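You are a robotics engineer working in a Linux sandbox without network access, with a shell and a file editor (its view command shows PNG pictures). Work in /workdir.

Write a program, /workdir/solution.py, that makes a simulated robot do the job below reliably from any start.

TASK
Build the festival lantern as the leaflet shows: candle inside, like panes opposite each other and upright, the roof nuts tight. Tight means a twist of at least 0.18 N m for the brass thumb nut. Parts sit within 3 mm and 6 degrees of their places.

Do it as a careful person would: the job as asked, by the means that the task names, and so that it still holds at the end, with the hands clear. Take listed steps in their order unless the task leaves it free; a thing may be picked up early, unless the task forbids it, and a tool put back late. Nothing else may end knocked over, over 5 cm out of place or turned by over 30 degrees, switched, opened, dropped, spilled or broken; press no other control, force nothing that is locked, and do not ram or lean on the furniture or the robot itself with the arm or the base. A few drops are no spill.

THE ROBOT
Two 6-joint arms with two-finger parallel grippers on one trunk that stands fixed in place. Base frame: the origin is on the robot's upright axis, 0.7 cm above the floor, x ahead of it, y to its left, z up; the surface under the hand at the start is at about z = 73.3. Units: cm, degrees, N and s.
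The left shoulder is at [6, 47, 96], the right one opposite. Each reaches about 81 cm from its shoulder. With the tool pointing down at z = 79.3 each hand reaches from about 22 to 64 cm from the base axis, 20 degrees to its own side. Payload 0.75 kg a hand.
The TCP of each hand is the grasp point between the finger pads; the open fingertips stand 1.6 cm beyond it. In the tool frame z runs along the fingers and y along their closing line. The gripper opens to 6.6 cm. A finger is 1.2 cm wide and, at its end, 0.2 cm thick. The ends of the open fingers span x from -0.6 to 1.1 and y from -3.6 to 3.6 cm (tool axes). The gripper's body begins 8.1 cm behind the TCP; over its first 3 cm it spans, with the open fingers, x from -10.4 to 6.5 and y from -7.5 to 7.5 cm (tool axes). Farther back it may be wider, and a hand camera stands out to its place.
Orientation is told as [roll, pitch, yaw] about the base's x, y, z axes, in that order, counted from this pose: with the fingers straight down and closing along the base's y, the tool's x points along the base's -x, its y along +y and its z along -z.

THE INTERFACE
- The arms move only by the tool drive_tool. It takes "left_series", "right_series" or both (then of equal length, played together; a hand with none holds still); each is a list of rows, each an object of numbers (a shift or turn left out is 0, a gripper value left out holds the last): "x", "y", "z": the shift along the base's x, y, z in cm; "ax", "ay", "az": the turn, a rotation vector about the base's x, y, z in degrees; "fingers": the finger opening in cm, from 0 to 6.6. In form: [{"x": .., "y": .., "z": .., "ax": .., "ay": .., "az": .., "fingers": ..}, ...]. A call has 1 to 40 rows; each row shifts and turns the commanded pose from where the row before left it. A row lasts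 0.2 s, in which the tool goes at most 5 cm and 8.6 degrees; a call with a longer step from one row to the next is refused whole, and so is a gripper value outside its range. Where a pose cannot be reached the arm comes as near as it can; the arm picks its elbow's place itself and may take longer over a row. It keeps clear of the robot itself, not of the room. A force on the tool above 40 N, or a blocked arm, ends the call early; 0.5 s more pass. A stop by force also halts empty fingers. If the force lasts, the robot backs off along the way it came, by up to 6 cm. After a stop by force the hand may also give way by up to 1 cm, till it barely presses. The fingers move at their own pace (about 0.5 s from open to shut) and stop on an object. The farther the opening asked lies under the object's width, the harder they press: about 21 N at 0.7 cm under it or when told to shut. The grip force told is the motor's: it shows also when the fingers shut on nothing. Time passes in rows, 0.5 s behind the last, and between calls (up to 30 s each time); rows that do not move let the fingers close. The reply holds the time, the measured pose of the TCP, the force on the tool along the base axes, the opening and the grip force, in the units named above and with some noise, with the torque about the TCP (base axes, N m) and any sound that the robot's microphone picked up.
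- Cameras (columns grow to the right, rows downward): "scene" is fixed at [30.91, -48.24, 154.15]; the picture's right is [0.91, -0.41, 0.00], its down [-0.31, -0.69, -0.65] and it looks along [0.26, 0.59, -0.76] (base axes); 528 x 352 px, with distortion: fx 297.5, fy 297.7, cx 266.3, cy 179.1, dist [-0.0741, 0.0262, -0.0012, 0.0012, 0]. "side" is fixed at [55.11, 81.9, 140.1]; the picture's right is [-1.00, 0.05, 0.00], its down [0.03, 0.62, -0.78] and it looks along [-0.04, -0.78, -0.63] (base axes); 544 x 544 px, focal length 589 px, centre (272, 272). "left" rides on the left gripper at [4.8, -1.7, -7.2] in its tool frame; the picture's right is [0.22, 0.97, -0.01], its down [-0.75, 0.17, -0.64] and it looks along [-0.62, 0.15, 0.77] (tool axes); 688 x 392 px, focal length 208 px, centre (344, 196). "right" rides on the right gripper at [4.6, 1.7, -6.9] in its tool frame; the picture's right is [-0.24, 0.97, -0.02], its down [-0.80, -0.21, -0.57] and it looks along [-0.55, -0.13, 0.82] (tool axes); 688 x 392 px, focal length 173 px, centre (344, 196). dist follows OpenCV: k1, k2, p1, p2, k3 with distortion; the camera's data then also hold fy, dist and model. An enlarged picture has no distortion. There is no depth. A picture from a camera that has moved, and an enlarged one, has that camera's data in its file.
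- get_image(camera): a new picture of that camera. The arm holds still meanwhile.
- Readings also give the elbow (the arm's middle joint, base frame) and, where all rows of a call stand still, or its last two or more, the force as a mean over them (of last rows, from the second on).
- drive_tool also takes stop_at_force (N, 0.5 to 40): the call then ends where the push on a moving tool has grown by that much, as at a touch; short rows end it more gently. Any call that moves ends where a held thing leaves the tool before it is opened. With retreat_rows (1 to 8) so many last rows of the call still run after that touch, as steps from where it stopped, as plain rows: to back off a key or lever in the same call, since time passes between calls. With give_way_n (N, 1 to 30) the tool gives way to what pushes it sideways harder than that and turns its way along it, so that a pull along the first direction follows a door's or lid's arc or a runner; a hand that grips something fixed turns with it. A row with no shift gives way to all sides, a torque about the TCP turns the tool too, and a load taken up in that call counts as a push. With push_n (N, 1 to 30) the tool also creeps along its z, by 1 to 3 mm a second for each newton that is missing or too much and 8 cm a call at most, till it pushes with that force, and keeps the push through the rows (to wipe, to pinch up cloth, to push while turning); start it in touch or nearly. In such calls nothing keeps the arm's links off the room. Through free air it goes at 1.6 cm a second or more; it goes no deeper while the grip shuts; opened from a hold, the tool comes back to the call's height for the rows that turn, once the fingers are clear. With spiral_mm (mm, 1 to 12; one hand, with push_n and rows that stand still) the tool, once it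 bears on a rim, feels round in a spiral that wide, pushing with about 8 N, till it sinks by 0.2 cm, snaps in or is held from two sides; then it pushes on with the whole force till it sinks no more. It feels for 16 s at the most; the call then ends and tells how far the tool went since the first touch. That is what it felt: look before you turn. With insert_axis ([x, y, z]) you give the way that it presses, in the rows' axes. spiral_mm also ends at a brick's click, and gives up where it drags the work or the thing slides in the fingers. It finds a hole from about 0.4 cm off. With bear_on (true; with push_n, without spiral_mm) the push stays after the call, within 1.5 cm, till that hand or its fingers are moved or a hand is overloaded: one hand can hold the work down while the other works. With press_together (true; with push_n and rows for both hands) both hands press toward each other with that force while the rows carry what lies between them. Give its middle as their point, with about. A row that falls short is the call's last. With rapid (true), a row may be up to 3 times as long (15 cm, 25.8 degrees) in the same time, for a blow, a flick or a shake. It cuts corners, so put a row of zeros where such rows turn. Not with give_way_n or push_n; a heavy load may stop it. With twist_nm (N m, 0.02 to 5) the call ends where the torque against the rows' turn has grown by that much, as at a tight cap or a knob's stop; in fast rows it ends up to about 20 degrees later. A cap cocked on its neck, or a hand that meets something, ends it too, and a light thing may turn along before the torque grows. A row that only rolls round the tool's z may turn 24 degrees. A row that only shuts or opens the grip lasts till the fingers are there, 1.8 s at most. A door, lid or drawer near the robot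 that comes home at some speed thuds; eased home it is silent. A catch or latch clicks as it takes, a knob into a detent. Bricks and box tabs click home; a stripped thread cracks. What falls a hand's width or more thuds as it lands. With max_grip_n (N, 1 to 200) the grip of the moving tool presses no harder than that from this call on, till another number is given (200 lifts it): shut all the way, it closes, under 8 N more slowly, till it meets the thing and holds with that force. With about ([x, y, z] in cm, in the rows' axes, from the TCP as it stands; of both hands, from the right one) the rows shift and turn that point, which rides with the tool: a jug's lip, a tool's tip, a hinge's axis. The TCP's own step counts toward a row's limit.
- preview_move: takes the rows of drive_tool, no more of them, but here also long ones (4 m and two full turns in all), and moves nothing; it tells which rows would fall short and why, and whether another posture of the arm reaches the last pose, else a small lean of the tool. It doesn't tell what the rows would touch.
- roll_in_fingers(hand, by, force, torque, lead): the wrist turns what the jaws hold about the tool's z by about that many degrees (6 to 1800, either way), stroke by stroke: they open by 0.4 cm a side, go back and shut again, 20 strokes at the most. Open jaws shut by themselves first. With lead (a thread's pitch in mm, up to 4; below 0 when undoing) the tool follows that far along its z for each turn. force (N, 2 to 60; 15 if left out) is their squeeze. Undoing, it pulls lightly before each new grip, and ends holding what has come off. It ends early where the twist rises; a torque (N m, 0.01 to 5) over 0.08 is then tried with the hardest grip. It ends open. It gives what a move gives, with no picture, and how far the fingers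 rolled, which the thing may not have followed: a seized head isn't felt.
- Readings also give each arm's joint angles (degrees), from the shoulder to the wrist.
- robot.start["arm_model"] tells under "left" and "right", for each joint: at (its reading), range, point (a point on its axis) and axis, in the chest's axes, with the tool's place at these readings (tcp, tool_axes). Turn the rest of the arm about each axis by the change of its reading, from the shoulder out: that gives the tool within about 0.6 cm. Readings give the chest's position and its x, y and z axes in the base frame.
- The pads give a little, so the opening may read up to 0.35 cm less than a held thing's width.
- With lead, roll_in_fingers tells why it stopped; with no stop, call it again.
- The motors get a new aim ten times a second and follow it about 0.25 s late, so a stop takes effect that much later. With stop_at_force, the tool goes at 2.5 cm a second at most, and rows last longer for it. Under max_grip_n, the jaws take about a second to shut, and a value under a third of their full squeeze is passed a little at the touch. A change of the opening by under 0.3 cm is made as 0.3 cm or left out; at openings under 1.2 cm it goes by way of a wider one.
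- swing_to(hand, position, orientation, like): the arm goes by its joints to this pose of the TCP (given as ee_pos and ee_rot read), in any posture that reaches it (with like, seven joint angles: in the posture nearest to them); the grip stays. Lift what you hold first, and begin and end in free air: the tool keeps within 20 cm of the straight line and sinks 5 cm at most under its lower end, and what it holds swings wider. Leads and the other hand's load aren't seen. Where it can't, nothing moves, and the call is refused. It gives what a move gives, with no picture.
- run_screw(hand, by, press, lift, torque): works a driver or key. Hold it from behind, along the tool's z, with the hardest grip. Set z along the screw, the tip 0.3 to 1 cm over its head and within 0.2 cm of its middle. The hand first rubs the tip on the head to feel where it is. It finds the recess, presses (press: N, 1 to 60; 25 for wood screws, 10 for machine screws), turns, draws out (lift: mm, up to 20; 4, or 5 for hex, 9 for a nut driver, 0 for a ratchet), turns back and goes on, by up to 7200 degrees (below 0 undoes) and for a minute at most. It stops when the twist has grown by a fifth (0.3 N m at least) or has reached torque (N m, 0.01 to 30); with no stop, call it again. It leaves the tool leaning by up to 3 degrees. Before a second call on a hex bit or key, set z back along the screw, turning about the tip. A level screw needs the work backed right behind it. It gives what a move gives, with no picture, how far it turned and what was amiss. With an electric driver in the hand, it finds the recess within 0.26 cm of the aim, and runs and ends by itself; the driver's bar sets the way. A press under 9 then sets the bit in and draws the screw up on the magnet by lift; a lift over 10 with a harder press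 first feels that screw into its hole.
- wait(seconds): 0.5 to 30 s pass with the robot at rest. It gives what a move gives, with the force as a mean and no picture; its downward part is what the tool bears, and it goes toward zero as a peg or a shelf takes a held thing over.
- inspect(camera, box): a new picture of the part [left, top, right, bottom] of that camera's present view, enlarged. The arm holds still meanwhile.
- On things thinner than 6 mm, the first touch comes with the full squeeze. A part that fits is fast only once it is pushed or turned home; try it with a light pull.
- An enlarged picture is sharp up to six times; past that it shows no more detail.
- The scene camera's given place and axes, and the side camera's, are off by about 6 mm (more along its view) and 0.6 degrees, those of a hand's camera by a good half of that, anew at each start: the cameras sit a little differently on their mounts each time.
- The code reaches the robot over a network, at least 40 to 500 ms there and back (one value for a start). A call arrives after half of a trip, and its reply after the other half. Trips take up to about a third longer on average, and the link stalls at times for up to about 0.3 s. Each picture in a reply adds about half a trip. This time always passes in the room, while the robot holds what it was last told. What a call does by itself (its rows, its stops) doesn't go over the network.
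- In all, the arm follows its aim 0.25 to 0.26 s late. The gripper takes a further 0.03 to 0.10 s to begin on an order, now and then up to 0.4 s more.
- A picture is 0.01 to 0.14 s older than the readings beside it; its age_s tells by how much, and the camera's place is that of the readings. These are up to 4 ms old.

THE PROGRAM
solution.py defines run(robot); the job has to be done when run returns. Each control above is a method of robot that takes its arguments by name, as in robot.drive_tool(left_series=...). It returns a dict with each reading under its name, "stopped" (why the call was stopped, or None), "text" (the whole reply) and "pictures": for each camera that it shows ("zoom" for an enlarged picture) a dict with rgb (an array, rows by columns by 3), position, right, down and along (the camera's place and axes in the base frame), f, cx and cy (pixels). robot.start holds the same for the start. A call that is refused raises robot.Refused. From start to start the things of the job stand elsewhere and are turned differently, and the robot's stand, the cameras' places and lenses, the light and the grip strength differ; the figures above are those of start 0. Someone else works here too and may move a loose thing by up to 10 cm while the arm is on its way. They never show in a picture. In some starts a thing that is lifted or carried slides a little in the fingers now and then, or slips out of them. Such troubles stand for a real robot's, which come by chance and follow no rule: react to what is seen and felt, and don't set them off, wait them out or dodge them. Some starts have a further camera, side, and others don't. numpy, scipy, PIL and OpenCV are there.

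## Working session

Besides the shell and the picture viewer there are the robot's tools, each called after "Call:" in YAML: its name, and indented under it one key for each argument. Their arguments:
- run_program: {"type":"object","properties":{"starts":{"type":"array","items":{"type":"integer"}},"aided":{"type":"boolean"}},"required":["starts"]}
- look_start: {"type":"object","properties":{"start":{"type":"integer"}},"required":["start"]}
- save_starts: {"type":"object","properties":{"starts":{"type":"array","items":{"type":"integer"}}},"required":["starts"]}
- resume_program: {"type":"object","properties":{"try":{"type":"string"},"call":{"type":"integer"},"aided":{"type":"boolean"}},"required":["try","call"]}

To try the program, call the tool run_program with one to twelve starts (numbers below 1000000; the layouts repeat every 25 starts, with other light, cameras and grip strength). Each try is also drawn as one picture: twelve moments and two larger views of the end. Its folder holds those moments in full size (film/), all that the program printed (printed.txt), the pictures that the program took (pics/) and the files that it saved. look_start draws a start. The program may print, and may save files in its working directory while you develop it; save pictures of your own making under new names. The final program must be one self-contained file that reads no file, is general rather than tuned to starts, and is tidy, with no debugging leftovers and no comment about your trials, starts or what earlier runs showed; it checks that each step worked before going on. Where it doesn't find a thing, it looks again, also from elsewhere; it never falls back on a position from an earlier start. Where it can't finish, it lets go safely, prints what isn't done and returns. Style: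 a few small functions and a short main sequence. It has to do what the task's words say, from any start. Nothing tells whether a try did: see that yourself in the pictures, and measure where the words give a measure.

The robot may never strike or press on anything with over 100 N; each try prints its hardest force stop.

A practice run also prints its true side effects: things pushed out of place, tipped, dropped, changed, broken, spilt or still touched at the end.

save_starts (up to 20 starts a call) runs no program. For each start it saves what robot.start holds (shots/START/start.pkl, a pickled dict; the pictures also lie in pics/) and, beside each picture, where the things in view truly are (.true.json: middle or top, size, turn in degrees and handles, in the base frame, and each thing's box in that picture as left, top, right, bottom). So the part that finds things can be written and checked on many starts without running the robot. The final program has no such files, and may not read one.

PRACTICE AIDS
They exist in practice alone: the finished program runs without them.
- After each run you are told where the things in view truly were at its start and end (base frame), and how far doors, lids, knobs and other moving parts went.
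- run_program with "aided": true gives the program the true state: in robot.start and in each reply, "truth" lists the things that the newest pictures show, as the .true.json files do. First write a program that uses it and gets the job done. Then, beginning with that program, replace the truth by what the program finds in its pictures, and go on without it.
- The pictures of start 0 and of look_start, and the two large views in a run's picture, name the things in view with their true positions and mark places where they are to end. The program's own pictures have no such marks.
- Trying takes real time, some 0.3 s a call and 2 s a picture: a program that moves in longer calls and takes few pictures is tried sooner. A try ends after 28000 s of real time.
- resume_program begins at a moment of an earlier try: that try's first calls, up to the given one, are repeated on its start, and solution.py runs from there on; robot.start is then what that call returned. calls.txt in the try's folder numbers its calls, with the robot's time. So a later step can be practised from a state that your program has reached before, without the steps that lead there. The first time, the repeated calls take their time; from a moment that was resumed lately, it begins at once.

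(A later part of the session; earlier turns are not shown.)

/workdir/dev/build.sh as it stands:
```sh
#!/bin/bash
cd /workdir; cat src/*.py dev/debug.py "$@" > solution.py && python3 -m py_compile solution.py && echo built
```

```bash
cd /workdir && dev/build.sh && wc -l solution.py src/*.py && python3 -c "import ast;ast.parse(open('solution.py').read())" && ls runs | tail -12
```

```text
built
  1433 solution.py
   140 src/a_core.py
   211 src/b_arm.py
    70 src/c_calib.py
    99 src/d_shapes.py
   108 src/e_fit.py
    83 src/f_find.py
   132 src/g_bench.py
   148 src/h_plan.py
   398 src/i_work.py
  2822 total
046_start17
047_start17
048_start25
048_start28
048_start36
048_start38
048_start39
048_start40
048_start43
048_start45
048_start46
048_start49
```

```bash
cd /workdir && cat src/i_work.py
```

```text
# ---------------------------------------------------------------- looking at the work

# How far a part may be from where it is thought to be: shift (3), turn (3) and scale.
STANDING, LEANING = np.array([(0.6, 0.6, 0.35, 0.3, 0.3, 3, 0), (0.6, 0.6, 0.35, 2.5, 0.3, 3, 0)])
CARRIED, PINCHED = np.array([(0.3, 0.3, 1.3, 4, 4, 2, 0), (0.3, 0.3, 0.5, 2, 2, 0, 0)])
RESTING, SEATED = np.array([(0.25, 0.25, 0.05, 0.2, 0.2, 1, 0), (0.15, 0.15, 0.5, 0.5, 0.5, 2, 0)])
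DRAWN = np.array([1.8, 1.8, 0.4, 0.3, 0.3, 10, 0])


def measure(bench, part, views, spread, least):
    """Brings a part's pose up to date; it must show at least the given share of its edges."""
    spread = spread * (1, 1, 1, 1, 1, part.shape.period > 0, 1)
    found, agreement = fit(part, views, spread, bench.parts)
    farther, better = fit(part, views, 3 * spread, bench.parts, 600)
    if better > agreement + 0.06:
        DEBUG("  WIDE", agreement, better)
        found, agreement = farther, better
    DEBUG("  measure", part.name, "%.2f" % agreement, step_between(pose(), inverse(part.pose) @ found.pose), found.pose[:3, 3])
    if agreement < least:
        raise Failure(f"the {part.name} is not where it was")
    part.pose = found.pose


def lookout(bench, arm, turn):
    """A pose in which the arm's camera faces the lantern and its hand is well clear of the other one."""
    middle = np.r_[bench.lantern.spot, bench.table + 13]
    other_hand = KDTree(carry(bench.other(arm).tool, [(0, 0, -8), (0, 0, -20)])[:, :2])
    for distance in range(34, 50):
        tool = hand_pose(middle, arm.bearing(middle) + turn * arm.sign, 22) @ pose(-carry(arm.seat, (0, 0, distance)))
        if other_hand.query(carry(tool, WRIST.edges[:, 0])[:, :2])[0].min() > 14:
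            break
    return tool


def watch(bench, arm, *details, spread=STANDING):
    """Measures the lantern from two sides; gives these views and enlarged ones of the details (sets of points)."""
    lantern, arc = bench.lantern, [lookout(bench, arm, turn) for turn in np.linspace(10, -54, 9)]
    if length((arc[-1] - arm.tool)[:3, 3]) < length((arc[0] - arm.tool)[:3, 3]):
        arc.reverse()
    arm.travel(arc[0], bench.ceiling)
    views = [arm.look(points) for points in (lantern.corners, *details)]
    arm.follow([arm.posture(tool) for tool in arc[1:]])
    views += [arm.look(points) for points in (lantern.corners, *details)]
    lantern.pose = upright(lantern.pose[:3, 3], yaw_of(lantern.pose))
    measure(bench, lantern, views, spread, 0.3)
    return views


def sight(bench, arm, place):
    """Measures the load and the lantern together; gives the tool's pose that would put the load at the place.

    A nut shows well only to the hand that holds it, so then both hands have an equal say in the lantern's pose.
    """
    part, lantern = arm.load, bench.lantern
    part.pose = arm.tool @ arm.hold
    if part.shape is NUT:
        watch(bench, bench.other(arm))
        views, watched = [arm.look(), arm.look(carry(bench.seat(place), part.shape.corners * 2.5))], lantern.pose
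        measure(bench, lantern, views, RESTING, 0.3)
        lantern.pose = nudged(watched, step_between(watched, lantern.pose) / 2)
    else:
        views = watch(bench, bench.other(arm), np.r_[part.corners, part.corners - (0, 0, 4)])
    measure(bench, part, views, PINCHED if part.shape is NUT else CARRIED, 0.3 if part.shape is CANDLE else 0.42)
    arm.hold = inverse(arm.tool) @ part.pose
    DEBUG("  seen", step_between(bench.seat(place), part.pose))
    return bench.seat(place) @ inverse(arm.hold)


def seated(bench, name, place, play=0.0):
    """Whether a part of this name is seen at a place of the lantern, or up to `play` above it."""
    arm = max(bench.arms, key=lambda arm: length(arm.tool[:2, 3] - bench.lantern.spot))
    part = Part(name, KINDS[name].shape, bench.seat(place), bench.lantern.scale)
    views = watch(bench, arm, part.corners)
    rest = replace(bench.lantern, shape=built(bench.done))
    found, agreement = fit(replace(part, pose=bench.seat(place)), views, SEATED, [rest])
    DEBUG("  seated", name, agreement, step_between(bench.seat(place), found.pose))
    x, y, z = (found.pose - bench.seat(place))[:3, 3]
    return agreement > 0.34 and np.hypot(x, y) < 0.3 and -0.4 < z < 0.3 + play


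# ---------------------------------------------------------------- handling

STRAIGHT_REACH = 59  # how far from its shoulder an upright hand can still lift a pane
JAMMING_CANT = 9  # a pane that is gripped more askew than this jams in its rails


def sink(arm, goal, start, force=4.5):
    """Lowers the tool from over `start` above the goal in small steps till it bears; gives how far above that is."""
    height = start + 0.3
    while height > -0.7:
        arm.move(raised(goal, height), pace=0.25, free=height > start - 0.1)
        above = ((arm.tool - goal) @ arm.hold)[2, 3]
        DEBUG("   down", height, ((arm.tool - goal) @ arm.hold)[:3, 3], arm.push)
        if arm.push > force or height < min(above - 0.65, start - 0.1):
            break
        height -= np.clip(min(0.22 + (start - height) / 4, 0.6 * height), 0.3, 1.2)
    return above


def reach_for(bench, arm, part, grasp):
    """Closes in on a part from above, looking at it on the way, till the fingers stand beside it."""
    bench.park(bench.other(arm))
    views, over = [], raised(part.pose @ grasp, 8)
    aside = min((over @ pose((5, y, 0)) for y in (5, -5)), key=lambda tool: abs(arm.distance(tool[:3, 3]) - 42))
    for tool in (arm.above(aside, bench.ceiling), over):
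        arm.travel(tool, bench.ceiling)
        views.append(arm.look(part.corners))
    measure(bench, part, views, LEANING if part.shape is PANE else STANDING, 0.42)
    arm.move(raised(part.pose @ grasp, 3.2), pace=0.6, fingers=opening_for(part))
    measure(bench, part, [arm.look(part.corners)], RESTING, 0.47)
    for height in (2, 1.2, 0.5, 0):
        arm.move(raised(part.pose @ grasp, height))
        if arm.push > 12:
            raise Failure(f"the fingers met something above the {part.name}")
    DEBUG("  at grasp", step_between(part.pose @ grasp @ PAD, arm.tool @ PAD), arm.push)


def grip(arm, part):
    arm.set_fingers(0)
    DEBUG("  grip", part.name, arm.gap, KINDS[part.name].width * part.scale)
    if not -0.25 < arm.gap - KINDS[part.name].width * part.scale < 0.4:
        raise Failure(f"the fingers missed the {part.name}")


def cant(tool, straight):
    """The turn that would make the tool's fingers close along the same line as in the straight pose."""
    sine = np.cross(tool[:3, 1], straight[:3, 1])
    return unit(sine) * np.degrees(np.arcsin(length(sine)))


def pick_up(bench, arm, part, grasp):
    """Grips a part and lifts it; a pane is first held lightly, so that it can settle between the pads."""
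    reach_for(bench, arm, part, grasp)
    if part.shape is PANE:
        arm.set_fingers(0, squeeze=7)
    else:
        grip(arm, part)
    squared = nudged(arm.tool @ PAD, np.r_[0, 0, 0, cant(arm.tool, part.pose @ grasp)])
    straight_up = arm.line(arm.tool, raised(arm.tool, 2.5))
    arm.load, arm.hold = part, PAD @ inverse(squared) @ part.pose
    arm.hold[1, 3] = 0
    part.origin, part.pivot = part.pose, pose((inverse(arm.hold) @ PAD)[:3, 3])
    arm.follow(straight_up[1:], pace=0.5)
    grip(arm, part)


def let_go(arm, part):
    arm.set_fingers(opening_for(part))
    arm.load, arm.hold = None, PAD
    arm.move(raised(arm.tool, 4), pace=0.6)


def set_down(bench, arm, target):
    """Stands the load on the table."""
    part, goal = arm.load, target @ inverse(arm.hold)
    arm.travel(raised(goal, 3), bench.ceiling)
    sink(arm, goal, 1.5)
    let_go(arm, part)
    part.pose = target


def set_aside(bench, part, keep_off):
    """Moves a part to a free spot from which it is easy to take."""
    options = [(arm, part, free_spot(bench, arm, part, keep_off)) for arm in bench.arms]
    arm, part, target, grasp = choose(bench, options)
    pick_up(bench, arm, part, grasp)
    set_down(bench, arm, target)


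def slide(bench, arm, part, grasp, way):
    """Grips a part and slides it along a way on the table, in short steps from which the arm learns the pull."""
    reach_for(bench, arm, part, grasp)
    grip(arm, part)
    offset, free_sag = step_between(way[0], part.pose), arm.sag.copy()
    for at in way[1:]:
        part.pose = nudged(at, offset)
        arm.follow([arm.posture(part.pose @ grasp)], pace=0.5)
        DEBUG("   dragged", step_between(part.pose @ grasp, arm.tool), arm.gap)
    arm.sag = free_sag
    let_go(arm, part)


def move_board(bench, goal):
    """Slides the board to a goal by the empty rails next to its middle."""
    board, step = bench.board, step_between(bench.board.pose, goal) * (1, 1, 0, 0, 0, 1)
    way = [nudged(board.pose, step * share) for share in np.linspace(0, 1, 10)]
    slot = min(SLOTS[1:3], key=lambda slot: carry(board.placed, (0, slot, 0))[0])
    _, arm, grasp = plan_hold(bench, board, (0.5, slot), way, bench.obstacles(board))
    if not arm:
        raise OutOfReach("no hand can slide the board")
    DEBUG("board", step, 180 - tilt_of(grasp), arm.posture(way[0] @ grasp))
    slide(bench, arm, board, grasp, way)
    bench.take_stock()
    if length(bench.board.spot - goal[:2, 3]) > 2:
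        raise Failure("the board has not come along")


def draw_board(bench, arm, pane):
    """Draws the board toward the arm's shoulder, clear of the lantern, till the pane can be gripped straight."""
    board, pull = bench.board, max(3, arm.distance(pane.spot) - STRAIGHT_REACH)
    if bench.board_home is None:
        bench.board_home = board.pose
    shifts = carry(pose(turn=(0, 0, arm.bearing(pane.spot))), [(-pull, aside * arm.sign, 0) for aside in range(6)])
    shift = max(shifts, key=lambda shift: min(3, BOARD.clearance(board.placed, bench.lantern.points - shift)))
    move_board(bench, pose(shift) @ board.pose)


def fetch(bench, name, place):
    """Picks up a part of this name so that it can go into a place on the lantern; gives the arm that has it."""
    parts = [part for part in bench.loose if part.name == name]
    if not parts:
        raise Failure(f"no {name} is to be seen")
    options, entry = list(itertools.product(bench.arms, parts, [bench.seat(place)])), KINDS[name].entry * parts[0].scale
    try:
        arm, part, _, grasp = choose(bench, options, entry)
    except OutOfReach:
        set_aside(bench, parts[0], [bench.lantern.spot])
        arm, part, _, grasp = choose(bench, options, entry)
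    if length(cant(arm.eased(raised(part.pose @ grasp, 1)), part.pose @ grasp)) > JAMMING_CANT:
        with contextlib.suppress(OutOfReach):
            draw_board(bench, arm, part)
            return fetch(bench, name, place)
    pick_up(bench, arm, part, grasp)
    return arm


def dithered(goal, count, radius):
    """The count-th of some poses that are spread evenly round the goal."""
    return pose((radius * np.cos(2.4 * count), radius * np.sin(2.4 * count), 0)) @ goal


def finds_stud(arm, goal):
    """Dabs the nut on the stud's end, first beside its hole and then ever wider round it, till it sinks lower."""
    end = sink(arm, goal @ pose((0, 0.5, 0)), 0.8)
    limit = np.clip(end - 0.13, 0.15, 0.36)
    DEBUG("  stud end", end)
    return any(sink(arm, dithered(goal, dab, 0.08 * dab ** 0.5), 0.8) < limit for dab in range(9))


def slides_in(arm, goal, entry):
    """Lowers the load; one that binds when well on its way could lift the lantern, so it goes on in a slack grip."""
    above = sink(arm, goal, entry + 0.3)
    if binds := 0.35 < above < entry - 2.8:
        arm.set_fingers(0, squeeze=2)
        DEBUG("  slack", above, arm.gap, arm.push)
        sink(arm, goal, above, force=9)
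    return binds or above < 0.35


def insert(bench, arm, place):
    """Lowers the load into a place on the lantern, sighting anew whenever it does not go in."""
    part = arm.load
    entry, goal = KINDS[part.name].entry * part.scale, bench.seat(place) @ inverse(arm.hold)
    arm.travel(raised(goal, entry + 3), bench.ceiling)
    for attempt in range(8):
        arm.move(raised(goal, entry + 1.6))
        arm.move(raised(goal, entry + 1.1))
        goal = dithered(sight(bench, arm, place), attempt, 0.12 * (attempt > 1))
        if finds_stud(arm, goal) if part.shape is NUT else slides_in(arm, goal, entry):
            bench.loose.remove(part)
            return let_go(arm, part)
    raise Failure(f"the {part.name} does not go in")


# ---------------------------------------------------------------- the steps of the job

THREAD, PITCH = 0.55, 0.1
FIRM, TIGHT = 0.24, 0.28  # twists in N m as the wrist reads them, which is with about 0.03 of its own friction


def drag(bench):
    """Clears the base's way of nuts and slides it by a rod."""
    arm, grasp, way, blocking = plan_drag(bench)
    for nut in blocking:
        set_aside(bench, nut, [at[:2, 3] for at in way])
    slide(bench, arm, bench.lantern, grasp, way)


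def within_reach(bench):
    base = bench.lantern
    return (length(base.spot - STATION) < 13 and room_to_stand(base.pose, base.scale) > 0.2
            and walls_effort(bench, base.pose) <= max(LEANS))


def draw_near(bench):
    """Brings the base to where both hands reach all over it, and makes the two arms agree on its place."""
    if not within_reach(bench):
        drag(bench)
    bench.stand_back()
    places = []
    for arm in bench.arms:
        watch(bench, arm, spread=DRAWN)
        places.append(bench.lantern.pose[:3, 3])
    for arm, place in zip(bench.arms, places):
        arm.correct(arm.errors + np.r_[np.zeros(12), np.mean(places, 0) - place])
    bench.lantern.pose[:3, 3] = np.mean(places, 0)
    if not within_reach(bench):
        raise Failure("the base has not come within reach")


def turn_hand(arm, middle, end, **how):
    """Turns the upright hand about the middle of its pads, to a heading that counts from the arm's direction."""
    start = wrapped(yaw_of(arm.tool @ FINGERS_DOWN) - arm.bearing(middle))
    headings = arm.bearing(middle) + np.linspace(start, end, int(abs(end - start) / 5) + 2)[1:]
    arm.follow([arm.posture(hand_pose(middle, heading) @ inverse(PAD)) for heading in headings], **how)


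def stroke(arm, middle, heading):
    """Turns the gripped nut clockwise till it is tight, the fingers slip or the wrist is at its end; gives the twist."""
    start, most = heading, 0
    while heading > -155 and most < TIGHT and (most < FIRM or arm.twist > most - 0.06):
        step = 13 if arm.twist < 0.1 and heading < start - 14 else 2.5
        turn_hand(arm, middle, heading - step, pace=4, free=False)
        heading, most = heading - step, max(most, arm.twist)
        if arm.twist > 0.1: DEBUG("   twist", heading, arm.twist, arm.gap, arm.push, (arm.tool @ PAD)[:3, 3] - middle)
    DEBUG("   stroke", (arm.tool @ PAD)[:3, 3] - middle, arm.push, most)
    return most


def screw_down(bench, place, free_strokes):
    """Turns the nut that sits on a stud, stroke by stroke, till two strokes in a row have found it tight."""
    nut = Part("nut", NUT, bench.seat(raised(place, THREAD)), bench.lantern.scale)
    arm = bench.nearest(nut.spot)
    nut.pose = upright(nut.pose[:3, 3], arm.bearing(nut.spot))
    reach_for(bench, arm, nut, hand_pose((0, 0, 0.9), 0) @ inverse(PAD))
    middle, heading, twists = carry(nut.pose, (0, 0, 0.9)), 0, [0]
    for count in range(14):
        grip(arm, nut)
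        if count < free_strokes:
            turn_hand(arm, middle, -160, pace=1.5, free=False)
        else:
            twists.append(stroke(arm, middle, heading))
        if min(twists[-2:]) >= FIRM:
            return let_go(arm, nut)
        arm.set_fingers(opening_for(nut))
        middle[2], heading = max(bench.seat(place)[2, 3] + 0.9, middle[2] - PITCH), 160
        turn_hand(arm, middle + (0, 0, 0.4), heading, pace=1.5)
        turn_hand(arm, middle, heading)
    raise Failure("a nut does not come tight")


def mount_next(bench):
    """Builds in the leaflet's next part and checks that it sits; goes on from where an earlier go ended."""
    name, place = LEAFLET[bench.done]
    CHECKPOINT(bench, name)
    play = THREAD if name == "nut" else 0
    arm = next((arm for arm in bench.arms if arm.load), None)
    if afresh := arm or name not in bench.missing or not seated(bench, name, place, play):
        bench.lantern.shape = built(bench.done)
        insert(bench, arm or fetch(bench, name, raised(place, play)), raised(place, play))
    if name == "nut":
        screw_down(bench, place, 6 if afresh else 0)
    bench.lantern.shape = built(bench.done + 1)
    if not seated(bench, name, place):
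        raise Failure(f"the {name} does not sit in its place")
    bench.done += 1


def tidy_up(bench):
    """Puts the board back if it was drawn near, and takes the hands away."""
    if bench.board_home is not None:
        move_board(bench, bench.board_home)
    bench.stand_back()


def persist(bench, step):
    """Does a step; after a mishap it takes stock of the table again and has another go."""
    for go in range(5):
        try:
            if go or not bench.board:
                bench.take_stock()
            return step(bench)
        except bench.mishaps as mishap:
            print(f"Mishap: {mishap}.")
    raise Failure("one step went wrong too often")


def give_up(bench):
    """Puts back what the hands hold and tells what is not done."""
    print("Not built in:", ", ".join(name for name, _ in LEAFLET[bench.done:]))
    with contextlib.suppress(*bench.mishaps):
        bench.stand_back()
        for arm in (arm for arm in bench.arms if arm.load):
            set_down(bench, arm, arm.load.origin)
            bench.park(arm)


def run(robot):
    bench = Bench(robot)
    try:
        persist(bench, draw_near)
        for _ in LEAFLET:
            persist(bench, mount_next)
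        persist(bench, tidy_up)
    except Failure:
        give_up(bench)
```

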